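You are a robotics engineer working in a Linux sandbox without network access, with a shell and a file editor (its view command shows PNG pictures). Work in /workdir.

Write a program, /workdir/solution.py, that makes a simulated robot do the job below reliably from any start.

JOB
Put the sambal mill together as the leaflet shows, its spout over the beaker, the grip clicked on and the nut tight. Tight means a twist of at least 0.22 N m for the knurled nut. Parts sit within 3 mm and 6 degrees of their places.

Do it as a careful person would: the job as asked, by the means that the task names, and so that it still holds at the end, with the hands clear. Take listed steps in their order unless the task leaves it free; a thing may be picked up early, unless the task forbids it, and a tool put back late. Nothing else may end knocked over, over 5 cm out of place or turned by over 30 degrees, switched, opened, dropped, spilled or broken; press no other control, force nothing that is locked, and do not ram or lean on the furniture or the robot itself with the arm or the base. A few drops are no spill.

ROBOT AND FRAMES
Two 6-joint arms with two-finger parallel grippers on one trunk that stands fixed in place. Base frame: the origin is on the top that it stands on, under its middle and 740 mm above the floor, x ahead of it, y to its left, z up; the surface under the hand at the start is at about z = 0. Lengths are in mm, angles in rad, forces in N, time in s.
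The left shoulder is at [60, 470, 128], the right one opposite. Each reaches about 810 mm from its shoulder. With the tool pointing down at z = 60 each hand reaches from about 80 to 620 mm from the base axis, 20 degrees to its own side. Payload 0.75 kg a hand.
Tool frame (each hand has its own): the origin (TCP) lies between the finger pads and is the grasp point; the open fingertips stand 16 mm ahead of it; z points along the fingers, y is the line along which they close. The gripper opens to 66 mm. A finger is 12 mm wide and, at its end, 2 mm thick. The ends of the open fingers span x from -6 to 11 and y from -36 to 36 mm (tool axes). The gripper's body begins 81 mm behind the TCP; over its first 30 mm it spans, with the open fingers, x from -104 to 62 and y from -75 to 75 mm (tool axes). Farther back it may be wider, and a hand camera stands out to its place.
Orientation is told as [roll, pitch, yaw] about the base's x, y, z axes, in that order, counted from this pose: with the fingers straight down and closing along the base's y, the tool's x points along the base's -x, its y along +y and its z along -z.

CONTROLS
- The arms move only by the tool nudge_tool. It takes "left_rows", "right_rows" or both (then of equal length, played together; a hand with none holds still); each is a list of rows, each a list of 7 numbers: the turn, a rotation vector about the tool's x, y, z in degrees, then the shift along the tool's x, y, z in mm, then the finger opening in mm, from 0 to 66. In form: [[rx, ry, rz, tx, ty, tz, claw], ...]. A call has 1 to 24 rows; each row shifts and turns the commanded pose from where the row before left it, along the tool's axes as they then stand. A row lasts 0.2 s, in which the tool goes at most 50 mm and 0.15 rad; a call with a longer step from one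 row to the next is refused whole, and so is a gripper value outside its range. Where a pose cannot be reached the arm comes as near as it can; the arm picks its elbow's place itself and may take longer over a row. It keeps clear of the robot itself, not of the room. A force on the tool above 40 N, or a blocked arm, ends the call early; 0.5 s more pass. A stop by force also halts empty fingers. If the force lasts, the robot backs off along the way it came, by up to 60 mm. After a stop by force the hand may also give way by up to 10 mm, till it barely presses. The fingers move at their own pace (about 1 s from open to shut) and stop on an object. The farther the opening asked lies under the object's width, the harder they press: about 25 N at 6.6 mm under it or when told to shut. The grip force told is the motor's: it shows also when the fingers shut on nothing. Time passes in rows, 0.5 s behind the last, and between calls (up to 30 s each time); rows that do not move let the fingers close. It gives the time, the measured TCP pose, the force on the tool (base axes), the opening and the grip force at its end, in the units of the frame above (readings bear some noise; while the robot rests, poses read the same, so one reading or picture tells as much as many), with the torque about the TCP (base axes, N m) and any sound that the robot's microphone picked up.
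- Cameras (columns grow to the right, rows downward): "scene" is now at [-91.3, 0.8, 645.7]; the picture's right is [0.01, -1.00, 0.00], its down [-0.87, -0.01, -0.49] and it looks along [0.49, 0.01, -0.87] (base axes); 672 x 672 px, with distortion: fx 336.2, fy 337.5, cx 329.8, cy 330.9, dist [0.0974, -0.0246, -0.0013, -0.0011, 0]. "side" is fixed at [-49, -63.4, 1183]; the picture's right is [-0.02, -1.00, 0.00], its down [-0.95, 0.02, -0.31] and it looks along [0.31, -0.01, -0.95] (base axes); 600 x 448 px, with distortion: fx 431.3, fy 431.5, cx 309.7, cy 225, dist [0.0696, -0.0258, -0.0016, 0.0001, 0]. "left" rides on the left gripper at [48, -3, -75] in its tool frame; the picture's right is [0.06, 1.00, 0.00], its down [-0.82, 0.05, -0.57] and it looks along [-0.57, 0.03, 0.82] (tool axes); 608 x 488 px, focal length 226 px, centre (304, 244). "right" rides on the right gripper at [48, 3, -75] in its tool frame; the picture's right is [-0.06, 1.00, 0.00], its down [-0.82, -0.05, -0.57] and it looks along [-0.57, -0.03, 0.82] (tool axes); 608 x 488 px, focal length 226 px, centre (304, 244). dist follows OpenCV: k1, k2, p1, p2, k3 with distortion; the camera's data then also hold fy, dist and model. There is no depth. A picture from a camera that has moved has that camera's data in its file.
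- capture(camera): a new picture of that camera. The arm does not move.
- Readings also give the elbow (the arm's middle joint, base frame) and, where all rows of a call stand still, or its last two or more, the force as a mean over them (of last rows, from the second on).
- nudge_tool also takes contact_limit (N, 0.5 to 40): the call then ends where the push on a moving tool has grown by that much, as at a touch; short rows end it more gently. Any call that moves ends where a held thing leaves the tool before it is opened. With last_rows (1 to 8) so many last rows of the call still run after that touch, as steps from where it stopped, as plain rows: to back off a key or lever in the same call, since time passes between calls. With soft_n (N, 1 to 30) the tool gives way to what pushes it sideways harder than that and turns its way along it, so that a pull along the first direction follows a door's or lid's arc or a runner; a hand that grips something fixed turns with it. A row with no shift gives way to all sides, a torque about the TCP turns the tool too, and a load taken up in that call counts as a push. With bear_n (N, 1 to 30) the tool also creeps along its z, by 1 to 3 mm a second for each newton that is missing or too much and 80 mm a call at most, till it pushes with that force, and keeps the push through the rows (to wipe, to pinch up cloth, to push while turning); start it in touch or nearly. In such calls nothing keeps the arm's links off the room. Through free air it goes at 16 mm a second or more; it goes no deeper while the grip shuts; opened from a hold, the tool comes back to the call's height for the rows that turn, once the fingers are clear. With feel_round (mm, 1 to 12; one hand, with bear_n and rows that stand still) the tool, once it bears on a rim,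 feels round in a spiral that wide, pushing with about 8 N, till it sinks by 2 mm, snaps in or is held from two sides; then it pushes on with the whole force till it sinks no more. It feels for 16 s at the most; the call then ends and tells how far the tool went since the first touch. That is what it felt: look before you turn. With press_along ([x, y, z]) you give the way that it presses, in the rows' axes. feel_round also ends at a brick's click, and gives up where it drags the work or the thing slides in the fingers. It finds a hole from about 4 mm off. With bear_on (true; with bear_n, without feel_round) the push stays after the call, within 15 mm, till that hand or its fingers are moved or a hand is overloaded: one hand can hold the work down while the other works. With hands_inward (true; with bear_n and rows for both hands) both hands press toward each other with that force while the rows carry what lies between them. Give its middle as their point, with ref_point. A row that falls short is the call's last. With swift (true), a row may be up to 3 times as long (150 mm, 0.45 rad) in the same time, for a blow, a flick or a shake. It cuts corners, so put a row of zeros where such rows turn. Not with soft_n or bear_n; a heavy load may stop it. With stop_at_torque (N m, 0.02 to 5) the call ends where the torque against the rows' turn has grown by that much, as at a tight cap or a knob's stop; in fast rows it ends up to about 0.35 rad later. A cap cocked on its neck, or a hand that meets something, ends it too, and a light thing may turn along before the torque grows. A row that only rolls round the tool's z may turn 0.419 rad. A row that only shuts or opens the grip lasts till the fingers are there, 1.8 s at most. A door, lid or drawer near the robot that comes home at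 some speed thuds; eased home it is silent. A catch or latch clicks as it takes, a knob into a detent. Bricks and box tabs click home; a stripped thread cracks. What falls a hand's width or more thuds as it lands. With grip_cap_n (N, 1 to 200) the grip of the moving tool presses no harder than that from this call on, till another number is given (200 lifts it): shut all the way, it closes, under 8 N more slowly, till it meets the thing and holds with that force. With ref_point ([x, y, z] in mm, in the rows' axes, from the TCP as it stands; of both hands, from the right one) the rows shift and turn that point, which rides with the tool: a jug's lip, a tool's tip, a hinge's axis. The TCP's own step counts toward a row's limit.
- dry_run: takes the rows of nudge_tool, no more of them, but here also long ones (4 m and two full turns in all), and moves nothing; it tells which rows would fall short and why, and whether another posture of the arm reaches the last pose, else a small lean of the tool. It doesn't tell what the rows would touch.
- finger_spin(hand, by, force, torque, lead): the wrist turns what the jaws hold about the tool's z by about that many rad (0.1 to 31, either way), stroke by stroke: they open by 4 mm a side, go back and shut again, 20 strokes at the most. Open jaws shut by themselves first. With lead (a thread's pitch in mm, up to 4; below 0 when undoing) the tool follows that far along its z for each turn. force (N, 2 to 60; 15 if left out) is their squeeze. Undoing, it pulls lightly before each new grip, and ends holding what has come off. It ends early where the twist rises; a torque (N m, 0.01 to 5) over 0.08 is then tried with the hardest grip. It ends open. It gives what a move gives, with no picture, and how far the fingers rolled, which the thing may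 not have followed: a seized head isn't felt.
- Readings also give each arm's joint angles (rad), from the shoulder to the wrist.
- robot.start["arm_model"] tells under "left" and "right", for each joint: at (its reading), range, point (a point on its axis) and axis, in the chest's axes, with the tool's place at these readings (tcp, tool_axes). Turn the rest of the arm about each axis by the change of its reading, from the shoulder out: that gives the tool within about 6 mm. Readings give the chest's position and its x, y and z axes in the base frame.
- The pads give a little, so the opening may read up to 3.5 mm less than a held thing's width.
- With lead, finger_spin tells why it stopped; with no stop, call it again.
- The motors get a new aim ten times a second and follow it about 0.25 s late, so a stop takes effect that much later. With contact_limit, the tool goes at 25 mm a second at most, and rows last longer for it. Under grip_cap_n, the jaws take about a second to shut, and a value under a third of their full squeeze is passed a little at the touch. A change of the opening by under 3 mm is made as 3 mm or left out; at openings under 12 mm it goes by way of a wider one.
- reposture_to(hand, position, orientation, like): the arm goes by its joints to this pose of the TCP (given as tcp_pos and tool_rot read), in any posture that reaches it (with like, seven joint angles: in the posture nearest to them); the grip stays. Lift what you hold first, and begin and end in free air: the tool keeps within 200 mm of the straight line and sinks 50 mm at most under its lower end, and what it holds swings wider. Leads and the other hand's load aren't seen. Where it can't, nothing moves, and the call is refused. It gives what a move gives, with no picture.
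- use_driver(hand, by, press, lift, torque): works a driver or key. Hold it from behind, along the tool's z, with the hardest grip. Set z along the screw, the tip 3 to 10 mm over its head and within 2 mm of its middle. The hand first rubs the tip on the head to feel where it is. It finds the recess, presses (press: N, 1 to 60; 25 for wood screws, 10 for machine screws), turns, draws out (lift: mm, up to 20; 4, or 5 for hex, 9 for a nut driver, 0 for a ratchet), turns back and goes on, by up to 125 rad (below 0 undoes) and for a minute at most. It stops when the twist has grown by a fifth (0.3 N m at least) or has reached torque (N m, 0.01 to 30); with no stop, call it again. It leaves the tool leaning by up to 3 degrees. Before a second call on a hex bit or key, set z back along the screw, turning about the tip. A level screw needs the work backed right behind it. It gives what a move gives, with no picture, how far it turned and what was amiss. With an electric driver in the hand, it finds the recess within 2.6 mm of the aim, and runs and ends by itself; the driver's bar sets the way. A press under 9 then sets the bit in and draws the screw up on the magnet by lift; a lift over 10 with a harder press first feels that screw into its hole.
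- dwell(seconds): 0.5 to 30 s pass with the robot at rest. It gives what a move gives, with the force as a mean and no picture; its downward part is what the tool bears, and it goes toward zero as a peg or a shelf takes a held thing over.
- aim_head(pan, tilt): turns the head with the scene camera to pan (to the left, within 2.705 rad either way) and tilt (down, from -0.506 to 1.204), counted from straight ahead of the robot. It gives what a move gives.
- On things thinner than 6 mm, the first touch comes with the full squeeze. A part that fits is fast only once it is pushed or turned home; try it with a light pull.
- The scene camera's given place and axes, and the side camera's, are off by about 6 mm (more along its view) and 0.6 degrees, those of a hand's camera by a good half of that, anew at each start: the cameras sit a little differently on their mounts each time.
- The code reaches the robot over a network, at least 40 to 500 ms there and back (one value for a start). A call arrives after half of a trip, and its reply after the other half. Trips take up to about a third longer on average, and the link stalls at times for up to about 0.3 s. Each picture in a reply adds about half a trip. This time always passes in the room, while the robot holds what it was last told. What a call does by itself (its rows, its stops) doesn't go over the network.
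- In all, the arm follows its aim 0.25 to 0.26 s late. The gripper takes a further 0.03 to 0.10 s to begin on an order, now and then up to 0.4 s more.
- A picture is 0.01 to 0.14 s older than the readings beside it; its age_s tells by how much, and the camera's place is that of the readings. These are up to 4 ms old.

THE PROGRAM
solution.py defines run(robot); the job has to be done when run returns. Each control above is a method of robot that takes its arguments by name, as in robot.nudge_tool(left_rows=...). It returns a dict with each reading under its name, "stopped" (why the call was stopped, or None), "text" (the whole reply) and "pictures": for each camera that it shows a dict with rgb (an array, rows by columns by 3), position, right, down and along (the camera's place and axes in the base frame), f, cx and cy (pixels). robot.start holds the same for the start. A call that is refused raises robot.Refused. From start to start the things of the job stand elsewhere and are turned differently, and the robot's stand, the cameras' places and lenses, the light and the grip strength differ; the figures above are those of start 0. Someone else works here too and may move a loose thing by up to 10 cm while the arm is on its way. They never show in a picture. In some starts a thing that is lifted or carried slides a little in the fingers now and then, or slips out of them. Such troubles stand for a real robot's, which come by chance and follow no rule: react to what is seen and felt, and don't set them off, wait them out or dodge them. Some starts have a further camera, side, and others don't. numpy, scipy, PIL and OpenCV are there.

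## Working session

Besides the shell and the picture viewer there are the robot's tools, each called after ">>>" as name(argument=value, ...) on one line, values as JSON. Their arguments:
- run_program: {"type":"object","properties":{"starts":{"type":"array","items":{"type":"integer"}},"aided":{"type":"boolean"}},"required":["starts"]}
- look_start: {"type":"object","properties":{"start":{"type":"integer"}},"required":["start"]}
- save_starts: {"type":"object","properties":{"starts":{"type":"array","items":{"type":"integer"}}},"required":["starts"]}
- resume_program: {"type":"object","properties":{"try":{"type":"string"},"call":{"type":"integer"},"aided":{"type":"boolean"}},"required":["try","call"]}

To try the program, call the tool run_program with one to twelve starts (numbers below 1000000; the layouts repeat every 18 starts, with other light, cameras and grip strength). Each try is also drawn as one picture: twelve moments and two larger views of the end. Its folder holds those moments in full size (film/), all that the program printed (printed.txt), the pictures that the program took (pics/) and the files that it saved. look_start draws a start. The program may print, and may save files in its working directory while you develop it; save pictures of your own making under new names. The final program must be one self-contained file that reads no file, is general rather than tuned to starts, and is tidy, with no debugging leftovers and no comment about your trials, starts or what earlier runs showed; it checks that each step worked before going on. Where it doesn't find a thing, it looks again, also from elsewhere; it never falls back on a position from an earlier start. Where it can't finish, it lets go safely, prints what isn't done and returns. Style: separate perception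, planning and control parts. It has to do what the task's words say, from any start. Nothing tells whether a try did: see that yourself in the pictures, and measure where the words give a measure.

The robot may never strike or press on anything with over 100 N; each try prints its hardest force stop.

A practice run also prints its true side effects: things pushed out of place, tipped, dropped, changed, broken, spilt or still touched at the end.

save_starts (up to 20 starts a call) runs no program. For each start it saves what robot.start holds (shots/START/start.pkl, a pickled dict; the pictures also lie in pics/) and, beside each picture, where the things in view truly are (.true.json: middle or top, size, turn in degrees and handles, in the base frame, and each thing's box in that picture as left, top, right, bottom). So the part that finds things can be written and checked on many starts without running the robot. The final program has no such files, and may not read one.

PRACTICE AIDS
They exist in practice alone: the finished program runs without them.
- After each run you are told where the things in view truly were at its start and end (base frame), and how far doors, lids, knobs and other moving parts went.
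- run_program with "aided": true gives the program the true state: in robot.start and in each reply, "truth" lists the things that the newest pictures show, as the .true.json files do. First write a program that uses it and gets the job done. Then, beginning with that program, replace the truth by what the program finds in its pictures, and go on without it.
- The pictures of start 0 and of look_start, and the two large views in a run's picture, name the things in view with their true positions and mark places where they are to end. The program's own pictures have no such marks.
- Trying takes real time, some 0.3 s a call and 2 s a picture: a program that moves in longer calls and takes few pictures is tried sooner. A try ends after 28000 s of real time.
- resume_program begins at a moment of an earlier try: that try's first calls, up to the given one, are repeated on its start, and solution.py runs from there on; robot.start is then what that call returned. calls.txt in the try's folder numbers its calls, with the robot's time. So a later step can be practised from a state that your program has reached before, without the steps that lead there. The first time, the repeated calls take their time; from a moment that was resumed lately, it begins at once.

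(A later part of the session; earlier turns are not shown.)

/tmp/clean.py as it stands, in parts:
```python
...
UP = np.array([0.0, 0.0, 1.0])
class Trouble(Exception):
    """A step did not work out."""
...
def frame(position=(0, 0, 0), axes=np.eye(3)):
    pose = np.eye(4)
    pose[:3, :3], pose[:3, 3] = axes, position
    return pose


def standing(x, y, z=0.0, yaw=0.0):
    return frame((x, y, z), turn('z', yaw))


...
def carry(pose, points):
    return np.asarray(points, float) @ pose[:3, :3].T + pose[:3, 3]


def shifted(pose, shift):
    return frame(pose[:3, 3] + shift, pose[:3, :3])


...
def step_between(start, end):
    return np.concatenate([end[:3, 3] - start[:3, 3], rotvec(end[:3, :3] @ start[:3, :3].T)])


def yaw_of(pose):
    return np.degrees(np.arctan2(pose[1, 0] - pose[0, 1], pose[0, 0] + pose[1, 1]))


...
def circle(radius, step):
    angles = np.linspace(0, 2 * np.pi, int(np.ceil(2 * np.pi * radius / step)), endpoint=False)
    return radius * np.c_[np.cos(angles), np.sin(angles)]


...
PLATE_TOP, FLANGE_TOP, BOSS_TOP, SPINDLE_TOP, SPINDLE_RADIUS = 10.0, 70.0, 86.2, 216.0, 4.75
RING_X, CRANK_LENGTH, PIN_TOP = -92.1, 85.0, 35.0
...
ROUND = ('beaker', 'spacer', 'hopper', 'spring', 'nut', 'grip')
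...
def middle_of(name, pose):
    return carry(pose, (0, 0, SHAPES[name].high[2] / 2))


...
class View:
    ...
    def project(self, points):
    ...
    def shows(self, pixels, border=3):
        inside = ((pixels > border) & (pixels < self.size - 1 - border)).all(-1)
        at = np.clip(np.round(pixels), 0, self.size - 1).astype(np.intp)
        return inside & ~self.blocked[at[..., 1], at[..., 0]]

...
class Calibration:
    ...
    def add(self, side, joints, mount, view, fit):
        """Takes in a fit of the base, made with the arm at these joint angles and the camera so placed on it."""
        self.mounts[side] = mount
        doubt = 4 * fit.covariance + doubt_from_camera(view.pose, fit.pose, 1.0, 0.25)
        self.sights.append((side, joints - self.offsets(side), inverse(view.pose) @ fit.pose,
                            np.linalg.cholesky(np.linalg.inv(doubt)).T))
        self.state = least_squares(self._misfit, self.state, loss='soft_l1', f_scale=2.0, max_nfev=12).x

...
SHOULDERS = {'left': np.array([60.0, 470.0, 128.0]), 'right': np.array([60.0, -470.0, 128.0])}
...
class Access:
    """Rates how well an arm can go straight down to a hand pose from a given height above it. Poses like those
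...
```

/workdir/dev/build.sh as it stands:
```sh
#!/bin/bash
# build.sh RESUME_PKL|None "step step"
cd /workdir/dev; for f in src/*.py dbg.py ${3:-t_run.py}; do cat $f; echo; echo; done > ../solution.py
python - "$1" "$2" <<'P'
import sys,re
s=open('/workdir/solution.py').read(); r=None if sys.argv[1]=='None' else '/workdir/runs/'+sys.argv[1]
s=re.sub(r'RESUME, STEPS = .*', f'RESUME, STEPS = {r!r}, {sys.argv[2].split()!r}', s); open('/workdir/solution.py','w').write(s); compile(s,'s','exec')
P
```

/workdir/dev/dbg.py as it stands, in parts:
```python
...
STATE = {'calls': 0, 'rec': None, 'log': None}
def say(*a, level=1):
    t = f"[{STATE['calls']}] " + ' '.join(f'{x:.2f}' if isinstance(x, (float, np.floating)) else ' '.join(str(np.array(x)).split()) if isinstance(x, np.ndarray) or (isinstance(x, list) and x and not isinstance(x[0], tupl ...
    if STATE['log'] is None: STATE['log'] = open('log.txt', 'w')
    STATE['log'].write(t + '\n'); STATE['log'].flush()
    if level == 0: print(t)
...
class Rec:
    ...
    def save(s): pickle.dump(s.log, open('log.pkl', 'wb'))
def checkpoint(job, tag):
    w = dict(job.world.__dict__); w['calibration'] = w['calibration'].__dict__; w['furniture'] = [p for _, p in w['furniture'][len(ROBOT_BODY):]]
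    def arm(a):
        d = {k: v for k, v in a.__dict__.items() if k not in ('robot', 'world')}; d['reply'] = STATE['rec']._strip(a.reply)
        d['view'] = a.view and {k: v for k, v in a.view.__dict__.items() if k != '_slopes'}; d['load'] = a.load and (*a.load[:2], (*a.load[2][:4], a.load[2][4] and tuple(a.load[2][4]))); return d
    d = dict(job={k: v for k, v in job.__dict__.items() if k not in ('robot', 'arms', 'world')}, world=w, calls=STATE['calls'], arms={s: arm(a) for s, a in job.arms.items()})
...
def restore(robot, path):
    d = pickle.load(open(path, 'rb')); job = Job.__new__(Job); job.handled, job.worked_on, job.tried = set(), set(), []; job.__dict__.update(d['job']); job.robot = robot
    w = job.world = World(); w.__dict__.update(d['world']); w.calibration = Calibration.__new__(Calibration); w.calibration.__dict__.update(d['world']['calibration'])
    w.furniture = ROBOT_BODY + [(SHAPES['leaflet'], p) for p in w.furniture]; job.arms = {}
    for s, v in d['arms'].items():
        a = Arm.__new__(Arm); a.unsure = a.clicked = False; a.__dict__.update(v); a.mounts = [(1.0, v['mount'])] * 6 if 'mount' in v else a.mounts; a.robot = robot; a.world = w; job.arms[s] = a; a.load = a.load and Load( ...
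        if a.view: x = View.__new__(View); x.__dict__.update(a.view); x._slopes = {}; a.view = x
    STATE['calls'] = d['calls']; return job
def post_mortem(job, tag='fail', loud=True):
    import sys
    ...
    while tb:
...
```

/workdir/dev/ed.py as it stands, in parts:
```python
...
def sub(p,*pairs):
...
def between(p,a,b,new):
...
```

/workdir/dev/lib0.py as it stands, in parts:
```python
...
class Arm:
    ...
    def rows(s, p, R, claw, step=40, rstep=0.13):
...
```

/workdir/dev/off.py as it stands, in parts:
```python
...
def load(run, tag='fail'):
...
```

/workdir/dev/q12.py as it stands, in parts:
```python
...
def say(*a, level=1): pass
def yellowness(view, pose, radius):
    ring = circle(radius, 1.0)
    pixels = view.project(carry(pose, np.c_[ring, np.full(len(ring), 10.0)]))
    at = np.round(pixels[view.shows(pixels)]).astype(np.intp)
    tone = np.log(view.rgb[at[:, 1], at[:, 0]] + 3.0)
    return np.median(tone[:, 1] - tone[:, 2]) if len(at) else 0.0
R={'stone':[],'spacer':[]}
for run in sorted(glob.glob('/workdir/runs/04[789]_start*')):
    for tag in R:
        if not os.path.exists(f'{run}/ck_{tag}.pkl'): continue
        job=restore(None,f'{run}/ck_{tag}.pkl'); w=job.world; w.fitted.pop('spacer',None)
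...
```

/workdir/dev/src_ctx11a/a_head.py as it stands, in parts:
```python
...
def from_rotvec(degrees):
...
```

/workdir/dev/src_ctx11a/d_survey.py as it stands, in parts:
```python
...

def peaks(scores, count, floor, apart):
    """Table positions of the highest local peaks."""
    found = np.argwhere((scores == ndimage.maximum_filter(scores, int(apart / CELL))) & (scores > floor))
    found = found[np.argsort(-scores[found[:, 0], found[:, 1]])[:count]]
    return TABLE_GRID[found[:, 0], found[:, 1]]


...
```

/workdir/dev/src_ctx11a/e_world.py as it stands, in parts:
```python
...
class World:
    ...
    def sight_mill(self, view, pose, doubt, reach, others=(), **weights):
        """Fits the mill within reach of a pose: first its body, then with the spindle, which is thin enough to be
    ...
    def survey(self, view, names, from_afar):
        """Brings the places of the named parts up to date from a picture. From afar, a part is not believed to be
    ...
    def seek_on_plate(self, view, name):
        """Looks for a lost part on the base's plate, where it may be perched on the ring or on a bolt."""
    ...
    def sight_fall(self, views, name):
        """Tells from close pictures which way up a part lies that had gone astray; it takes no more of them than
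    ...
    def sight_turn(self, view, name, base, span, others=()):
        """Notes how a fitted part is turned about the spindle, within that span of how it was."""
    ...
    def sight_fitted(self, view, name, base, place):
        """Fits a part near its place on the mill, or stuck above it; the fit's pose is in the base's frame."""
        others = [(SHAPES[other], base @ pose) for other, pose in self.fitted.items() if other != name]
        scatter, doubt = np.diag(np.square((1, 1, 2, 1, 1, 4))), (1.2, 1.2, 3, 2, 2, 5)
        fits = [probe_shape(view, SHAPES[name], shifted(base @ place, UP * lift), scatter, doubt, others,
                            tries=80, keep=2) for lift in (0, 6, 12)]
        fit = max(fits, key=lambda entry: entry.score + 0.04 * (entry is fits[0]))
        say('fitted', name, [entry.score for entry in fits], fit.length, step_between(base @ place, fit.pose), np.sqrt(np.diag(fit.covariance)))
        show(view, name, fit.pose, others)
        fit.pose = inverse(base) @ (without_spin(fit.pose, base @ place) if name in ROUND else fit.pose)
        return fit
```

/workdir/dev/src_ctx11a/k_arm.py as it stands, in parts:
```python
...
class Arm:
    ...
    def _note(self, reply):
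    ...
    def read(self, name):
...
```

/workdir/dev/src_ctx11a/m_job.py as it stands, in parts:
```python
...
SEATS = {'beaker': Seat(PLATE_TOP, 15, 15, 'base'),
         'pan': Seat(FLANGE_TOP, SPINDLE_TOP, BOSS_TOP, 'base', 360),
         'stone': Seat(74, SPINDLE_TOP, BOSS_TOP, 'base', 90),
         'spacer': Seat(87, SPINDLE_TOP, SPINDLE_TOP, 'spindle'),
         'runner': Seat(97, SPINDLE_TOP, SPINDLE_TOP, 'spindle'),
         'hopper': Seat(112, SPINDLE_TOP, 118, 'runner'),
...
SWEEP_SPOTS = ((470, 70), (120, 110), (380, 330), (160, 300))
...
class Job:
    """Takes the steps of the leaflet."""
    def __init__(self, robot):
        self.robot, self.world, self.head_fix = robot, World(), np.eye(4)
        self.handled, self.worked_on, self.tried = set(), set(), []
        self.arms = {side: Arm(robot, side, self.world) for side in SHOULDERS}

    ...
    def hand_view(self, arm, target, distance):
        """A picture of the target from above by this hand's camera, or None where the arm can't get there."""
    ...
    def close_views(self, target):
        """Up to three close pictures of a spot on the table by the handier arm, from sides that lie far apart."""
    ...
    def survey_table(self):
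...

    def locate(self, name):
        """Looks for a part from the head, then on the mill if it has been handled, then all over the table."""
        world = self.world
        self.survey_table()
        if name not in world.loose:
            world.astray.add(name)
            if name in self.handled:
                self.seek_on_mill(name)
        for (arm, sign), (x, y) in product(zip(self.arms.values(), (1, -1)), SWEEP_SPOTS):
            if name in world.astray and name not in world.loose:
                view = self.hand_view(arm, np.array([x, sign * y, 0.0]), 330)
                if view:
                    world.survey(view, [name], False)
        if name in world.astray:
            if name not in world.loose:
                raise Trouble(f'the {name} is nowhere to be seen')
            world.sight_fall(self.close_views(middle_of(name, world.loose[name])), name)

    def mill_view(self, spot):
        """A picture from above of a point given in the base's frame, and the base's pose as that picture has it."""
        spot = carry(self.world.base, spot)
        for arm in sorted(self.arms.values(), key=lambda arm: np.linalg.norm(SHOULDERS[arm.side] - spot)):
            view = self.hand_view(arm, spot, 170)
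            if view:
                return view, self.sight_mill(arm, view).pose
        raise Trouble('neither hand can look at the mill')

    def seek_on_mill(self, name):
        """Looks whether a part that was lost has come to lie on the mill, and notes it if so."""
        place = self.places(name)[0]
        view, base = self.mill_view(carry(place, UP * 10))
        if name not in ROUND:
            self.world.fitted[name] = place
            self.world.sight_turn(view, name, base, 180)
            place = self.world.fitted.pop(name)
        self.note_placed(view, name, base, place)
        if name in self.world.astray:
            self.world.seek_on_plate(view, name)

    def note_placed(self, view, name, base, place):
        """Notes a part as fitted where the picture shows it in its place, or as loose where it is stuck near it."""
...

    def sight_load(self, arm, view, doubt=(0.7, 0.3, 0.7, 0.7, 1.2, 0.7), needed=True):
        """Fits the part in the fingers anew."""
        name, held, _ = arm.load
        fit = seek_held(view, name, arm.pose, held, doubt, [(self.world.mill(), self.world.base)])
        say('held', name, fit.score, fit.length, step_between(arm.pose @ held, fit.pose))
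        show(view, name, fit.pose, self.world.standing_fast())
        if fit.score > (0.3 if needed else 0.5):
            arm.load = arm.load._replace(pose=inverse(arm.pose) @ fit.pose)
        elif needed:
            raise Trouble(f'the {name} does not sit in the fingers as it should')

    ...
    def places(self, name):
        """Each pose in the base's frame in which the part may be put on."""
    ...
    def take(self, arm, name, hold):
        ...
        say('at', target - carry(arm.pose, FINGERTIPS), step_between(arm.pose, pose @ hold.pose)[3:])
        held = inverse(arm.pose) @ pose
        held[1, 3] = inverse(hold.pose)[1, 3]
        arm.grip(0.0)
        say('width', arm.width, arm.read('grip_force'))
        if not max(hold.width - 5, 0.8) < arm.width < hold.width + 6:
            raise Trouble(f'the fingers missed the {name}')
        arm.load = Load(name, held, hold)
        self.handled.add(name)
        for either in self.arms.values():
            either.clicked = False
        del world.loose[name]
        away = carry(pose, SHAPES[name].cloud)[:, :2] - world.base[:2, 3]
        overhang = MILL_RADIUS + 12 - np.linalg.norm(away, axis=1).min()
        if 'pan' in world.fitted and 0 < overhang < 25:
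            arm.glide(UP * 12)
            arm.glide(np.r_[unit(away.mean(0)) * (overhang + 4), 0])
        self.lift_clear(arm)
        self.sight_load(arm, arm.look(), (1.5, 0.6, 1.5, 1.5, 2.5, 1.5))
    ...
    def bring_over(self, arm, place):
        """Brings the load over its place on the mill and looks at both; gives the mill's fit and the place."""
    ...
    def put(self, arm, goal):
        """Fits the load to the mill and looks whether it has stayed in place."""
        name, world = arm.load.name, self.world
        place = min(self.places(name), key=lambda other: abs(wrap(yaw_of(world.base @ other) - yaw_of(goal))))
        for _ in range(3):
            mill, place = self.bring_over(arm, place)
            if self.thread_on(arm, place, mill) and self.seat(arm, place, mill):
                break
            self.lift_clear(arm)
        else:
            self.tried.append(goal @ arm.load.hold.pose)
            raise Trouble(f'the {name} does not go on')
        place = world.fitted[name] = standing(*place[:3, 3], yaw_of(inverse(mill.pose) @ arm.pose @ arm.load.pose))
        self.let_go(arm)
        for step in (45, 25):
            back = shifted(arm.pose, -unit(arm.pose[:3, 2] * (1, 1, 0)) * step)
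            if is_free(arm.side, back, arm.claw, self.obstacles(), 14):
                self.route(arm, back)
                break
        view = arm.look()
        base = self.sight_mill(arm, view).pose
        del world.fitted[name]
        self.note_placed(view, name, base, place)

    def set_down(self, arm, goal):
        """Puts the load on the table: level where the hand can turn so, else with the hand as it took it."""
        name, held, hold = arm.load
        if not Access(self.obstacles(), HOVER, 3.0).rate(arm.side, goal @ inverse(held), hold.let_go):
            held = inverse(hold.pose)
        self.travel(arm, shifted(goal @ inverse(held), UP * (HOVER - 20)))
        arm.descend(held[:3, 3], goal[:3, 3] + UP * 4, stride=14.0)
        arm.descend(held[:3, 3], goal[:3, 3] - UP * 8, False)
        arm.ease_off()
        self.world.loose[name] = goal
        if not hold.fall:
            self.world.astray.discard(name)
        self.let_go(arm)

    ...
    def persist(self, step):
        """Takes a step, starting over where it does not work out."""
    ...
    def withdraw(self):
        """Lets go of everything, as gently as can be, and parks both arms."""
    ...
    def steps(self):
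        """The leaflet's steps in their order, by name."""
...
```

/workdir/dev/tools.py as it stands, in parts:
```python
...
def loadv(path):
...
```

```bash
cd /workdir/dev; python - <<'E'
from ed import *
sub('src/d_survey.py','''def peaks(scores, count, floor, apart):''','''def yellowness(view, pose, radius):
    """How yellow the picture is along a circle round the pose's origin."""
    ring = circle(radius, 1.0)
    pixels = view.project(carry(pose, np.c_[ring, np.zeros(len(ring))]))
    at = np.round(pixels[view.shows(pixels)]).astype(np.intp)
    tone = np.log(view.rgb[at[:, 1], at[:, 0]] + 3.0)
    return np.percentile(tone[:, 1] - tone[:, 2], 65) if len(at) else 0.0


def peaks(scores, count, floor, apart):''')
sub('src/e_world.py','''        """Fits a part near its place on the mill, or stuck above it; the fit's pose is in the base's frame."""''',
'''        """Fits a part near its place on the mill, or stuck above it; the fit's pose is in the base's frame.
        The spacer drops down by itself; its edges are like those of the boss under it, so its colour must tell."""''',
'''tries=80, keep=2) for lift in (0, 6, 12)]
        fit = max(fits, key=lambda entry: entry.score + 0.04 * (entry is fits[0]))
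''','''tries=80, keep=2) for lift in ((0,) if name == 'spacer' else (0, 6, 12))]
        fit = max(fits, key=lambda entry: entry.score + 0.04 * (entry is fits[0]))
        top = shifted(fit.pose, UP * 10)
        if name == 'spacer' and yellowness(view, top, 7.5) < yellowness(view, top, 20) + 0.09:
            fit.score = 0.0
''')
between('src/m_job.py','    def locate(self, name):','    def sight_load(','''    def locate(self, name):
        """Looks for a part from the head, then on the base's plate if it has been handled, then all over the table.
        One that was lost right over its place is first looked for there."""
        world = self.world
        if name == self.offered and name in world.astray:
            self.seek_in_place(name)
            if name not in world.astray:
                return
        self.survey_table()
        if name not in world.loose:
            world.astray.add(name)
            if name in self.handled:
                world.seek_on_plate(self.mill_view((RING_X / 2, 0, PLATE_TOP))[0], name)
        for (arm, sign), (x, y) in product(zip(self.arms.values(), (1, -1)), SWEEP_SPOTS):
            if name in world.astray and name not in world.loose:
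                view = self.hand_view(arm, np.array([x, sign * y, 0.0]), 330)
                if view:
                    world.survey(view, [name], False)
        if name in world.astray:
            if name not in world.loose:
                raise Trouble(f'the {name} is nowhere to be seen')
            world.sight_fall(self.close_views(middle_of(name, world.loose[name])), name)
        self.offered = None

    def mill_views(self, spot):
        """By one hand after the other, a picture from above of a point given in the base's frame, and the base's
        pose as that picture has it."""
        spot = carry(self.world.base, spot)
        for arm in sorted(self.arms.values(), key=lambda arm: np.linalg.norm(SHOULDERS[arm.side] - spot)):
            view = self.hand_view(arm, spot, 170)
            if view:
                yield view, self.sight_mill(arm, view).pose

    def mill_view(self, spot):
        for sight in self.mill_views(spot):
            return sight
        raise Trouble('neither hand can look at the mill')

    def seek_in_place(self, name):
        """Looks whether a part that was lost has come to lie in its place, and notes it if so."""
        world, place = self.world, self.places(name)[0]
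        for view, base in self.mill_views(carry(place, UP * 10)):
            if name not in ROUND:
                world.fitted[name] = place
                world.sight_turn(view, name, base, 180)
                place = world.fitted.pop(name)
            self.note_placed(view, name, base, place)
            if name not in world.astray:
                break

    def note_placed(self, view, name, base, place):
        """Notes a part as fitted where the picture shows it in its place, or as loose where it is stuck near it."""
        world, fit = self.world, self.world.sight_fitted(view, name, base, place)
        miss = step_between(place, fit.pose)
        say('PLACED', name, fit.score, miss)
        if fit.score < 0.4 or miss[2] < -10:
            world.astray.add(name)
            return
        world.astray.discard(name)
        world.loose.pop(name, None)
        if np.linalg.norm(miss[:2]) < 3.5 and miss[2] < 6 and np.linalg.norm(miss[3:5]) < 7:
            world.fitted[name] = standing(*place[:3, 3], yaw_of(fit.pose))
        else:
            world.loose[name] = world.base @ fit.pose

''')
sub('src/m_job.py','''        self.handled, self.worked_on, self.tried = set(), set(), []''','''        self.handled, self.worked_on, self.tried, self.offered = set(), set(), [], None''',
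'''        self.handled.add(name)
''','''        self.handled.add(name)
        self.offered = None
''',
'''            mill, place = self.bring_over(arm, place)
''','''            mill, place = self.bring_over(arm, place)
            self.offered = name
''',
'''        name, held, hold = arm.load
        if not Access(''','''        (name, held, hold), self.offered = arm.load, None
        if not Access(''')
sub('dbg.py','job.handled, job.worked_on, job.tried = set(), set(), [];','job.handled, job.worked_on, job.tried, job.offered = set(), set(), [], None;')
E
cat ed.py; python final.py /tmp/clean.py; grep -h PLACED ../runs/04[789]*/log.txt | tr -d '[]' | awk '{print $3,$7}' | sort -k2,2n | head -8; sed -n '/def locate/,/def sight_load/p' src/m_job.py | tail -30
```

```text
import os
def _p(p): return '/workdir/dev/'+p if os.path.exists('/workdir/dev/'+p) else f'/workdir/dev/src/{p}.py'
def sub(p,*pairs):
    p=_p(p); s=open(p).read()
    for a,b in zip(pairs[::2],pairs[1::2]):
        assert a in s,(p,a); s=s.replace(a,b)
    open(p,'w').write(s)
def between(p,a,b,new):
    p=_p(p); s=open(p).read(); i=s.index(a); j=s.index(b,i) if b else len(s); open(p,'w').write(s[:i]+new+s[j:])
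unused: []
undefined: []
2442 lines
stone -3.36
spring -3.11
spring -2.54
nut -2.53
stone -2.47
spring -2.07
stone -1.91
stone -1.86
        raise Trouble('neither hand can look at the mill')

    def seek_in_place(self, name):
        """Looks whether a part that was lost has come to lie in its place, and notes it if so."""
        world, place = self.world, self.places(name)[0]
        for view, base in self.mill_views(carry(place, UP * 10)):
            if name not in ROUND:
                world.fitted[name] = place
                world.sight_turn(view, name, base, 180)
                place = world.fitted.pop(name)
            self.note_placed(view, name, base, place)
            if name not in world.astray:
                break

    def note_placed(self, view, name, base, place):
        """Notes a part as fitted where the picture shows it in its place, or as loose where it is stuck near it."""
        world, fit = self.world, self.world.sight_fitted(view, name, base, place)
        miss = step_between(place, fit.pose)
        say('PLACED', name, fit.score, miss)
        if fit.score < 0.4 or miss[2] < -10:
            world.astray.add(name)
            return
        world.astray.discard(name)
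        world.loose.pop(name, None)
        if np.linalg.norm(miss[:2]) < 3.5 and miss[2] < 6 and np.linalg.norm(miss[3:5]) < 7:
            world.fitted[name] = standing(*place[:3, 3], yaw_of(fit.pose))
        else:
            world.loose[name] = world.base @ fit.pose

    def sight_load(self, arm, view, doubt=(0.7, 0.3, 0.7, 0.7, 1.2, 0.7), needed=True):
```

```bash
cd /workdir/dev; python - <<'E'
from ed import *
sub('src/m_job.py','''name)
        self.offered = None

    def mill_views''','''name)
            self.offered = None

    def mill_views''')
E
cat > q13.py <<'E'
from tools import *
import re
R=[]
for run in sorted(glob.glob('/workdir/runs/0[34]*_start*')):
    if not os.path.exists(run+'/log.txt'): continue
    for c in re.findall(r'\[(\d+)\] PLACED spacer',open(run+'/log.txt').read())[:1]:
        f=sorted(glob.glob(run+f'/fits/{int(c):04d}_*_spacer.pkl'))
        if not f: continue
        d=pickle.load(open(f[-1],'rb')); v=loadv(d['pic']); v.pose=d['cam']; v.blocked=np.unpackbits(d['blocked']).reshape(v.blocked.shape)>0
        top=shifted(d['pose'],UP*10); R.append((round(float(yellowness(v,top,7.5)-yellowness(v,top,20)),2),run[14:]+':'+c))
R.sort(); print(len(R),R[:12])
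E
python q13.py; sed -n '/def locate/,/def mill_views/p' src/m_job.py
```

```text
72 [(0.27, '047_start55:233'), (0.29, '048_start66:241'), (0.32, '037_start12:238'), (0.37, '048_start69:242'), (0.38, '048_start70:241'), (0.48, '042_start15:281'), (0.48, '047_start51:237'), (0.48, '049_start72:240'), (0.49, '049_start82:265'), (0.5, '035_start6:242'), (0.5, '047_start56:239'), (0.51, '044_start34:238')]
    def locate(self, name):
        """Looks for a part from the head, then on the base's plate if it has been handled, then all over the table.
        One that was lost right over its place is first looked for there."""
        world = self.world
        if name == self.offered and name in world.astray:
            self.seek_in_place(name)
            if name not in world.astray:
                return
        self.survey_table()
        if name not in world.loose:
            world.astray.add(name)
            if name in self.handled:
                world.seek_on_plate(self.mill_view((RING_X / 2, 0, PLATE_TOP))[0], name)
        for (arm, sign), (x, y) in product(zip(self.arms.values(), (1, -1)), SWEEP_SPOTS):
            if name in world.astray and name not in world.loose:
                view = self.hand_view(arm, np.array([x, sign * y, 0.0]), 330)
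                if view:
                    world.survey(view, [name], False)
        if name in world.astray:
            if name not in world.loose:
                raise Trouble(f'the {name} is nowhere to be seen')
            world.sight_fall(self.close_views(middle_of(name, world.loose[name])), name)
            self.offered = None

    def mill_views(self, spot):
```

```bash
cd /workdir/dev; cat > t_fault.py <<'E'
RESUME, STEPS = None, []
def run(robot):
    robot = Rec(robot); STATE['quiet'] = 1; job = Job(robot); out = []
    rng = np.random.default_rng(int(abs(robot.start['left_tcp_pos'][0]) * 100))
    todo = {n: [('offered', int(rng.integers(0, 14)))] for n in SEATS}
    todo['beaker'] = [('near', int(rng.integers(25, 75))), ('offered', int(rng.integers(0, 3)))]
    class Faulty:
        Refused = robot.Refused
        def __init__(s, arm): s.arm, s.count = arm, 0
        def __getattr__(s, n): return getattr(robot, n)
        def nudge_tool(s, **kw):
            arm = s.arm; rows = kw[arm.side + '_rows']; first = None
            if arm.load and todo.get(arm.load.name):
                name = arm.load.name; kind, k = todo[name][0]
                if kind == 'offered' and job.offered == name:
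                    s.count += 1
                    if s.count > k: first = 0
                if kind == 'near':
                    pose, goal = arm.command, (job.world.base @ job.places(name)[0])[:2, 3]
                    for i, r in enumerate(rows):
                        pose = pose @ frame(r[3:6], from_rotvec(r[:3]))
                        if np.linalg.norm((pose @ arm.load.pose)[:2, 3] - goal) < k:
                            first = i; del rows[i + 1:]; rows += [[0, 0, 0, 0, 0, 0, 0] for _ in range(3)]; rows[i][6] = 0; first = i + 1; del rows[24:]; arm.unsure = True; break
                if first is not None:
                    todo[name].pop(0); s.count = 0
                    for r in rows[first:]: r[6] = min(66, arm.width + 12)
                    out.append(f"{name}:{kind}{k}@{STATE['calls']}"); say('INJECT', name, kind, k)
                    reply = robot.nudge_tool(**kw)
                    reply = robot.nudge_tool(**{arm.side + '_rows': [[0, 0, 0, 0, 0, 0, 0.0]] * 3})
                    arm._note(reply); arm.command = arm.reading; arm.unsure = True; arm.load = None
                    raise Trouble(f'injected {name}')
            else: s.count = 0
            return robot.nudge_tool(**kw)
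    for arm in job.arms.values(): arm.robot = Faulty(arm)
    try:
        for name, step in job.steps().items():
            if name == 'tighten the nut': break
            job.persist(step); checkpoint(job, name.split()[-1]); robot.save()
        job.withdraw()
    except Exception:
        post_mortem(job)
    print(' '.join(out)); robot.save()
E
./build.sh None "" t_fault.py
```

```text
(no output)
```

>>> run_program(starts=[0,1,2,3,5,6,7,8], aided=true)

```text
start 0: the program ran to its end; ended at 1263 s after 505 calls; force stops 0; side effects: none; picture: runs/050_start0/film.png
truly, at the start (base frame, mm): steel beaker middle [452.0, 362.0, 23.0], turned 81.0 degrees; spouted catch pan middle [360.0, 222.0, 14.0], turned 98.0 degrees; grooved bed stone middle [136.0, 192.0, 11.0], turned 44.0 degrees; brass spacer middle [237.0, 312.0, 5.0], turned 137.0 degrees; runner stone middle [242.0, -116.0, 40.0], turned -6.0 degrees; mill hopper middle [394.0, -116.0, 23.0], turned 91.0 degrees; crank arm middle [367.0, -318.0, 18.0], turned -66.0 degrees; pressure spring middle [522.0, 126.0, 9.0], turned -74.0 degrees; knurled nut middle [182.0, -227.0, 8.0], turned -113.0 degrees; wooden crank grip middle [456.0, 21.0, 14.0], turned 23.0 degrees; leaflet middle [625.0, -262.0, 133.0], turned -91.0 degrees
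truly, at the end (base frame, mm): steel beaker middle [250.0, 30.0, 33.0], turned -14.0 degrees; spouted catch pan middle [328.0, 30.0, 84.0], turned -90.0 degrees; grooved bed stone middle [341.0, 30.0, 85.0], turned 0.0 degrees; brass spacer middle [341.0, 30.0, 92.0], turned 75.0 degrees; runner stone middle [341.0, 30.0, 137.0], turned 19.0 degrees; mill hopper middle [343.0, 16.0, 137.0], turned 123.0 degrees; crank arm middle [367.0, -318.0, 18.0], turned -66.0 degrees; pressure spring middle [522.0, 126.0, 9.0], turned -74.0 degrees; knurled nut middle [182.0, -227.0, 8.0], turned -113.0 degrees; wooden crank grip middle [456.0, 21.0, 14.0], turned 23.0 degrees; leaflet middle [625.0, -805.0, 133.0], turned -90.0 degrees; paper rice parcel middle [416.0, -845.0, 24.0], turned -90.0 degrees; leaflet middle [625.0, -262.0, 133.0], turned -91.0 degrees; shallow steel dish middle [416.0, -910.0, 6.0], turned -90.0 degrees; fried drumstick middle [416.0, -955.0, 20.0], turned -82.0 degrees; tomato middle [591.0, 450.0, 24.0], turned -90.0 degrees
Setback: injected beaker.
Setback: the beaker is not where it seemed to be.
Setback: injected beaker.
Setback: injected pan.
Setback: injected stone.
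Setback: injected spacer.
Setback: injected runner.
Setback: injected hopper.
Setback: the hopper is not where it was.
Setback: the hopper is not where it seemed to be.
Setback: the hopper is not where it seemed to be.
Setback: the hopper is not where it seemed to be.
Setback: neither arm can get at the hopper.
Setback: the hopper is not where it seemed to be.
Setback: the hopper is not where it seemed to be.
Setback: the hopper is not where it seemed to be.
Setback: the hopper is not where it seemed to be.
[505] persist:2449 Hopeless(Trouble('the hopper is not where it seemed to be'))
beaker:near59@46 beaker:offered0@85 pan:offered1@174 stone:offered10@219 spacer:offered12@266 runner:offered10@312 hopper:offered4@350

start 1: the program ran to its end; ended at 1720 s after 1051 calls; force stops 0; side effects: none; picture: runs/050_start1/film.png
truly, at the start (base frame, mm): steel beaker middle [305.0, 412.0, 23.0], turned 167.0 degrees; spouted catch pan middle [415.0, 110.0, 14.0], turned 44.0 degrees; grooved bed stone middle [108.0, 255.0, 11.0], turned -142.0 degrees; brass spacer middle [255.0, 196.0, 5.0], turned -107.0 degrees; runner stone middle [240.0, -268.0, 40.0], turned -62.0 degrees; mill hopper middle [374.0, -276.0, 23.0], turned -96.0 degrees; crank arm middle [258.0, -380.0, 18.0], turned -122.0 degrees; pressure spring middle [276.0, -141.0, 9.0], turned -43.0 degrees; knurled nut middle [423.0, -21.0, 8.0], turned 50.0 degrees; wooden crank grip middle [350.0, -142.0, 14.0], turned -76.0 degrees; leaflet middle [577.0, -265.0, 133.0], turned -90.0 degrees; tomato middle [536.0, 285.0, 25.0], turned -10.0 degrees
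truly, at the end (base frame, mm): steel beaker middle [199.0, -19.0, 33.0], turned -7.0 degrees; spouted catch pan middle [279.0, -20.0, 84.0], turned -91.0 degrees; grooved bed stone middle [291.0, -20.0, 85.0], turned 90.0 degrees; brass spacer middle [291.0, -20.0, 92.0], turned -122.0 degrees; runner stone middle [291.0, -20.0, 137.0], turned -4.0 degrees; mill hopper middle [292.0, -20.0, 135.0], turned -52.0 degrees; crank arm middle [274.0, 16.0, 180.0], turned 116.0 degrees; pressure spring middle [291.0, -20.0, 191.0], turned -50.0 degrees; knurled nut middle [291.0, -20.0, 215.0], turned 52.0 degrees; wooden crank grip middle [350.0, -142.0, 14.0], turned -76.0 degrees; tomato middle [541.0, 400.0, 24.0], turned -90.0 degrees; tomato middle [536.0, 285.0, 25.0], turned -10.0 degrees; leaflet middle [588.0, -271.0, 133.0], turned -92.0 degrees; enamel plate middle [561.0, 340.0, 8.0], turned -90.0 degrees; tomato middle [586.0, 340.0, 25.0], turned -50.0 degrees
Setback: injected beaker.
Setback: injected beaker.
Setback: injected pan.
Setback: injected stone.
Setback: something is in the way of the fingers at the stone.
Setback: the stone does not go on.
Setback: injected spacer.
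Setback: injected runner.
Setback: injected hopper.
Setback: injected crank.
Setback: injected spring.
Setback: the spring does not go on.
Setback: the spring does not go on.
Setback: injected nut.
beaker:near67@47 beaker:offered1@88 pan:offered13@135 stone:offered8@182 spacer:offered4@452 runner:offered9@497 hopper:offered10@540 crank:offered0@579 spring:offered0@697 nut:offered7@1039

start 2: the program ran to its end; ended at 1032 s after 605 calls; force stops 0; side effects: none; picture: runs/050_start2/film.png
truly, at the start (base frame, mm): steel beaker middle [267.0, 117.0, 23.0], turned 132.0 degrees; spouted catch pan middle [324.0, 273.0, 14.0], turned -83.0 degrees; grooved bed stone middle [402.0, -26.0, 11.0], turned 4.0 degrees; brass spacer middle [446.0, 51.0, 5.0], turned -89.0 degrees; runner stone middle [279.0, -333.0, 40.0], turned 122.0 degrees; mill hopper middle [360.0, -187.0, 23.0], turned -64.0 degrees; crank arm middle [63.0, -309.0, 18.0], turned 33.0 degrees; pressure spring middle [76.0, 253.0, 9.0], turned 52.0 degrees; knurled nut middle [64.0, -83.0, 8.0], turned -87.0 degrees; wooden crank grip middle [187.0, -304.0, 14.0], turned 156.0 degrees; leaflet middle [564.0, -247.0, 133.0], turned -88.0 degrees; tomato middle [541.0, 400.0, 24.0], turned -90.0 degrees; tomato middle [536.0, 285.0, 25.0], turned -10.0 degrees; enamel plate middle [561.0, 340.0, 8.0], turned -90.0 degrees; tomato middle [586.0, 340.0, 25.0], turned -50.0 degrees
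truly, at the end (base frame, mm): steel beaker middle [200.0, -20.0, 33.0], turned -54.0 degrees; spouted catch pan middle [278.0, -20.0, 84.0], turned -90.0 degrees; grooved bed stone middle [291.0, -20.0, 85.0], turned -1.0 degrees; brass spacer middle [291.0, -20.0, 92.0], turned -65.0 degrees; runner stone middle [291.0, -20.0, 137.0], turned -149.0 degrees; mill hopper middle [290.0, -20.0, 135.0], turned -23.0 degrees; crank arm middle [325.0, 1.0, 180.0], turned 31.0 degrees; pressure spring middle [291.0, -20.0, 192.0], turned -4.0 degrees; knurled nut middle [291.0, -20.0, 215.0], turned -149.0 degrees; wooden crank grip middle [187.0, -304.0, 14.0], turned 156.0 degrees; tomato middle [541.0, 400.0, 24.0], turned -90.0 degrees; leaflet middle [564.0, -247.0, 133.0], turned -88.0 degrees; tomato middle [536.0, 285.0, 25.0], turned -10.0 degrees; enamel plate middle [561.0, 340.0, 8.0], turned -90.0 degrees; tomato middle [586.0, 340.0, 25.0], turned -50.0 degrees
Setback: injected beaker.
Setback: injected beaker.
Setback: injected pan.
Setback: injected stone.
Setback: injected spacer.
Setback: injected runner.
Setback: injected hopper.
Setback: the hopper is not where it seemed to be.
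Setback: the fingers missed the hopper.
Setback: the fingers missed the hopper.
Setback: injected crank.
Setback: injected spring.
Setback: injected nut.
beaker:near25@44 beaker:offered1@79 pan:offered8@124 stone:offered3@161 spacer:offered13@209 runner:offered7@254 hopper:offered11@298 crank:offered2@501 spring:offered7@544 nut:offered11@594

start 3: the program ran to its end; ended at 668 s after 202 calls; force stops 0; side effects: none; picture: runs/050_start3/film.png
truly, at the start (base frame, mm): steel beaker middle [301.0, 360.0, 23.0], turned 48.0 degrees; spouted catch pan middle [536.0, 218.0, 14.0], turned 89.0 degrees; grooved bed stone middle [213.0, 186.0, 11.0], turned -82.0 degrees; brass spacer middle [392.0, 317.0, 5.0], turned 153.0 degrees; runner stone middle [479.0, 80.0, 40.0], turned -8.0 degrees; mill hopper middle [454.0, -117.0, 23.0], turned 7.0 degrees; crank arm middle [262.0, -317.0, 18.0], turned 17.0 degrees; pressure spring middle [186.0, 304.0, 9.0], turned -41.0 degrees; knurled nut middle [234.0, -209.0, 8.0], turned 40.0 degrees; wooden crank grip middle [163.0, 39.0, 14.0], turned 76.0 degrees
truly, at the end (base frame, mm): steel beaker middle [318.0, 228.0, 23.0], turned -102.0 degrees; spouted catch pan middle [536.0, 218.0, 14.0], turned 89.0 degrees; grooved bed stone middle [213.0, 186.0, 11.0], turned -82.0 degrees; brass spacer middle [392.0, 317.0, 5.0], turned 153.0 degrees; runner stone middle [479.0, 80.0, 40.0], turned -8.0 degrees; mill hopper middle [454.0, -117.0, 23.0], turned 7.0 degrees; crank arm middle [262.0, -317.0, 18.0], turned 17.0 degrees; pressure spring middle [186.0, 304.0, 9.0], turned -41.0 degrees; knurled nut middle [234.0, -209.0, 8.0], turned 40.0 degrees; wooden crank grip middle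 [163.0, 39.0, 14.0], turned 76.0 degrees; tomato middle [636.0, 385.0, 25.0], turned -10.0 degrees
Setback: injected beaker.
Setback: the beaker is not where it seemed to be.
Setback: neither arm can get at the beaker.
Setback: neither arm can get at the beaker.
Setback: neither arm can get at the beaker.
Setback: neither arm can get at the beaker.
Setback: neither arm can get at the beaker.
Setback: the beaker is not where it seemed to be.
Setback: the fingers missed the beaker.
Setback: the fingers missed the beaker.
[202] persist:2449 Hopeless(Trouble('the fingers missed the beaker'))
beaker:near65@46

start 5: the program ran to its end; ended at 1097 s after 610 calls; force stops 0; side effects: none; picture: runs/050_start5/film.png
truly, at the start (base frame, mm): steel beaker middle [320.0, 423.0, 23.0], turned -179.0 degrees; spouted catch pan middle [402.0, 174.0, 14.0], turned -126.0 degrees; grooved bed stone middle [180.0, 363.0, 11.0], turned 73.0 degrees; brass spacer middle [82.0, 115.0, 5.0], turned 81.0 degrees; runner stone middle [166.0, -150.0, 40.0], turned 83.0 degrees; mill hopper middle [289.0, -212.0, 23.0], turned 156.0 degrees; crank arm middle [58.0, -284.0, 18.0], turned -153.0 degrees; pressure spring middle [48.0, 65.0, 9.0], turned -97.0 degrees; knurled nut middle [406.0, -202.0, 8.0], turned -60.0 degrees; wooden crank grip middle [171.0, -277.0, 14.0], turned 44.0 degrees; tomato middle [536.0, 335.0, 25.0], turned -10.0 degrees; leaflet middle [572.0, -252.0, 133.0], turned -89.0 degrees
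truly, at the end (base frame, mm): steel beaker middle [198.0, 27.0, 36.0], turned -174.0 degrees; spouted catch pan middle [278.0, 30.0, 84.0], turned -91.0 degrees; grooved bed stone middle [291.0, 30.0, 85.0], turned 90.0 degrees; brass spacer middle [291.0, 30.0, 92.0], turned 43.0 degrees; runner stone middle [291.0, 30.0, 137.0], turned 117.0 degrees; mill hopper middle [283.0, 30.0, 142.0], turned 133.0 degrees; crank arm middle [311.0, -5.0, 182.0], turned -61.0 degrees; pressure spring middle [290.0, 30.0, 190.0], turned -74.0 degrees; knurled nut middle [291.0, 30.0, 215.0], turned 1.0 degrees; wooden crank grip middle [171.0, -277.0, 14.0], turned 44.0 degrees; tomato middle [541.0, 450.0, 24.0], turned -90.0 degrees; tomato middle [536.0, 335.0, 25.0], turned -10.0 degrees; enamel plate middle [561.0, 390.0, 8.0], turned -90.0 degrees; tomato middle [586.0, 390.0, 25.0], turned -50.0 degrees; leaflet middle [573.0, -253.0, 133.0], turned -89.0 degrees
Setback: injected beaker.
Setback: the beaker is not where it seemed to be.
Setback: the beaker is not where it seemed to be.
Setback: injected beaker.
Setback: injected pan.
Setback: injected stone.
Setback: injected spacer.
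Setback: injected runner.
Setback: injected hopper.
Setback: the hopper is not where it seemed to be.
Setback: injected crank.
Setback: injected spring.
Setback: injected nut.
beaker:near35@44 beaker:offered2@82 pan:offered2@117 stone:offered10@159 spacer:offered3@266 runner:offered10@312 hopper:offered6@353 crank:offered0@413 spring:offered1@553 nut:offered8@597

start 6: the program ran to its end; ended at 848 s after 280 calls; force stops 0; side effects: none; picture: runs/050_start6/film.png
truly, at the start (base frame, mm): steel beaker middle [144.0, 241.0, 23.0], turned -92.0 degrees; spouted catch pan middle [426.0, 147.0, 14.0], turned 47.0 degrees; grooved bed stone middle [277.0, 263.0, 11.0], turned 93.0 degrees; brass spacer middle [375.0, 301.0, 5.0], turned 9.0 degrees; runner stone middle [216.0, -354.0, 40.0], turned -74.0 degrees; mill hopper middle [356.0, -158.0, 23.0], turned 172.0 degrees; crank arm middle [124.0, -158.0, 18.0], turned 149.0 degrees; pressure spring middle [489.0, 324.0, 9.0], turned 15.0 degrees; knurled nut middle [230.0, -233.0, 8.0], turned -58.0 degrees; wooden crank grip middle [460.0, -259.0, 14.0], turned 33.0 degrees; leaflet middle [611.0, -268.0, 133.0], turned -89.0 degrees; tomato middle [591.0, 450.0, 24.0], turned -90.0 degrees; tomato middle [586.0, 335.0, 25.0], turned -10.0 degrees
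truly, at the end (base frame, mm): steel beaker middle [191.0, 33.0, 29.0], turned 52.0 degrees; spouted catch pan middle [426.0, 147.0, 14.0], turned 47.0 degrees; grooved bed stone middle [277.0, 263.0, 11.0], turned 93.0 degrees; brass spacer middle [375.0, 301.0, 5.0], turned 9.0 degrees; runner stone middle [216.0, -354.0, 40.0], turned -74.0 degrees; mill hopper middle [356.0, -158.0, 23.0], turned 172.0 degrees; crank arm middle [124.0, -158.0, 18.0], turned 149.0 degrees; pressure spring middle [489.0, 324.0, 9.0], turned 15.0 degrees; knurled nut middle [230.0, -233.0, 8.0], turned -58.0 degrees; wooden crank grip middle [460.0, -259.0, 14.0], turned 33.0 degrees; tomato middle [586.0, 335.0, 25.0], turned -10.0 degrees; enamel plate middle [611.0, 390.0, 8.0], turned -90.0 degrees; tomato middle [636.0, 390.0, 25.0], turned -50.0 degrees; leaflet middle [611.0, -268.0, 133.0], turned -89.0 degrees; tomato middle [591.0, 450.0, 24.0], turned -90.0 degrees
Setback: injected beaker.
Setback: injected beaker.
Setback: something is in the way of the fingers at the beaker.
Setback: the beaker is not where it was.
Setback: the beaker is not where it was.
Setback: the fingers missed the beaker.
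Setback: neither arm can get at the beaker.
Setback: the fingers missed the beaker.
Setback: neither arm can get at the beaker.
Setback: the fingers missed the beaker.
[280] persist:2449 Hopeless(Trouble('the fingers missed the beaker'))
beaker:near55@45 beaker:offered0@77

start 7: the program ran to its end; ended at 1387 s after 515 calls; force stops 1, the hardest at 42 N; side effects: none; picture: runs/050_start7/film.png
truly, at the start (base frame, mm): steel beaker middle [151.0, 129.0, 23.0], turned -70.0 degrees; spouted catch pan middle [464.0, 26.0, 14.0], turned 6.0 degrees; grooved bed stone middle [54.0, 100.0, 11.0], turned -170.0 degrees; brass spacer middle [470.0, 198.0, 5.0], turned 71.0 degrees; runner stone middle [91.0, -145.0, 40.0], turned -87.0 degrees; mill hopper middle [307.0, -233.0, 23.0], turned -136.0 degrees; crank arm middle [61.0, -303.0, 18.0], turned 67.0 degrees; pressure spring middle [357.0, 100.0, 9.0], turned -119.0 degrees; knurled nut middle [406.0, -356.0, 8.0], turned -43.0 degrees; wooden crank grip middle [245.0, -114.0, 14.0], turned -96.0 degrees; leaflet middle [559.0, -291.0, 133.0], turned -89.0 degrees; tomato middle [541.0, 400.0, 24.0], turned -90.0 degrees; tomato middle [536.0, 285.0, 25.0], turned -10.0 degrees; enamel plate middle [561.0, 340.0, 8.0], turned -90.0 degrees; tomato middle [586.0, 340.0, 25.0], turned -50.0 degrees
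truly, at the end (base frame, mm): steel beaker middle [200.0, -19.0, 33.0], turned -96.0 degrees; spouted catch pan middle [279.0, -20.0, 84.0], turned -90.0 degrees; grooved bed stone middle [291.0, -20.0, 85.0], turned 0.0 degrees; brass spacer middle [292.0, -20.0, 92.0], turned 59.0 degrees; runner stone middle [292.0, -20.0, 137.0], turned -78.0 degrees; mill hopper middle [292.0, -20.0, 135.0], turned -79.0 degrees; crank arm middle [253.0, -8.0, 187.0], turned 163.0 degrees; pressure spring middle [357.0, 100.0, 9.0], turned -119.0 degrees; knurled nut middle [406.0, -356.0, 8.0], turned -43.0 degrees; wooden crank grip middle [245.0, -114.0, 14.0], turned -96.0 degrees; tomato middle [541.0, 400.0, 24.0], turned -90.0 degrees; leaflet middle [559.0, -291.0, 133.0], turned -89.0 degrees; tomato middle [536.0, 285.0, 25.0], turned -10.0 degrees; enamel plate middle [561.0, 340.0, 8.0], turned -90.0 degrees; tomato middle [586.0, 340.0, 25.0], turned -50.0 degrees
Setback: injected beaker.
Setback: the beaker is not where it seemed to be.
Setback: injected beaker.
Setback: injected pan.
Setback: the stone has slipped out of the fingers.
Setback: injected stone.
Setback: injected spacer.
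Setback: injected runner.
Setback: injected hopper.
Setback: injected crank.
Setback: the left arm was held up.
Setback: neither arm can get at the crank.
Setback: neither arm can get at the crank.
Setback: neither arm can get at the crank.
Setback: neither arm can get at the crank.
Setback: neither arm can get at the crank.
Setback: neither arm can get at the crank.
Setback: neither arm can get at the crank.
Setback: neither arm can get at the crank.
[515] persist:2449 Hopeless(Trouble('neither arm can get at the crank'))
beaker:near42@46 beaker:offered1@84 pan:offered11@132 stone:offered10@198 spacer:offered6@238 runner:offered5@279 hopper:offered11@321 crank:offered10@369

start 8: the program ran to its end; ended at 1253 s after 661 calls; force stops 0; side effects: none; picture: runs/050_start8/film.png
truly, at the start (base frame, mm): steel beaker middle [484.0, 325.0, 23.0], turned 108.0 degrees; spouted catch pan middle [458.0, 160.0, 14.0], turned -176.0 degrees; grooved bed stone middle [174.0, 8.0, 11.0], turned -31.0 degrees; brass spacer middle [293.0, 266.0, 5.0], turned -154.0 degrees; runner stone middle [324.0, -197.0, 40.0], turned 12.0 degrees; mill hopper middle [454.0, -195.0, 23.0], turned -166.0 degrees; crank arm middle [188.0, -252.0, 18.0], turned 42.0 degrees; pressure spring middle [528.0, 30.0, 9.0], turned -143.0 degrees; knurled nut middle [378.0, -338.0, 8.0], turned 25.0 degrees; wooden crank grip middle [498.0, -76.0, 14.0], turned -12.0 degrees; leaflet middle [668.0, -251.0, 133.0], turned -87.0 degrees
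truly, at the end (base frame, mm): steel beaker middle [299.0, -19.0, 33.0], turned -142.0 degrees; spouted catch pan middle [378.0, -20.0, 84.0], turned -89.0 degrees; grooved bed stone middle [391.0, -20.0, 85.0], turned -1.0 degrees; brass spacer middle [391.0, -20.0, 92.0], turned -120.0 degrees; runner stone middle [391.0, -20.0, 137.0], turned 13.0 degrees; mill hopper middle [399.0, -32.0, 137.0], turned -118.0 degrees; crank arm middle [379.0, -58.0, 180.0], turned -107.0 degrees; pressure spring middle [391.0, -20.0, 191.0], turned -80.0 degrees; knurled nut middle [391.0, -20.0, 215.0], turned 116.0 degrees; wooden crank grip middle [498.0, -76.0, 14.0], turned -12.0 degrees
Setback: injected beaker.
Setback: injected beaker.
Setback: injected pan.
Setback: injected stone.
Setback: injected spacer.
Setback: injected runner.
Setback: the hopper is not where it was.
Setback: injected hopper.
Setback: the fingers missed the hopper.
Setback: injected crank.
Setback: injected spring.
Setback: the spring does not go on.
beaker:near35@44 beaker:offered1@80 pan:offered6@123 stone:offered11@167 spacer:offered7@209 runner:offered9@256 hopper:offered2@307 crank:offered11@393 spring:offered2@434
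```

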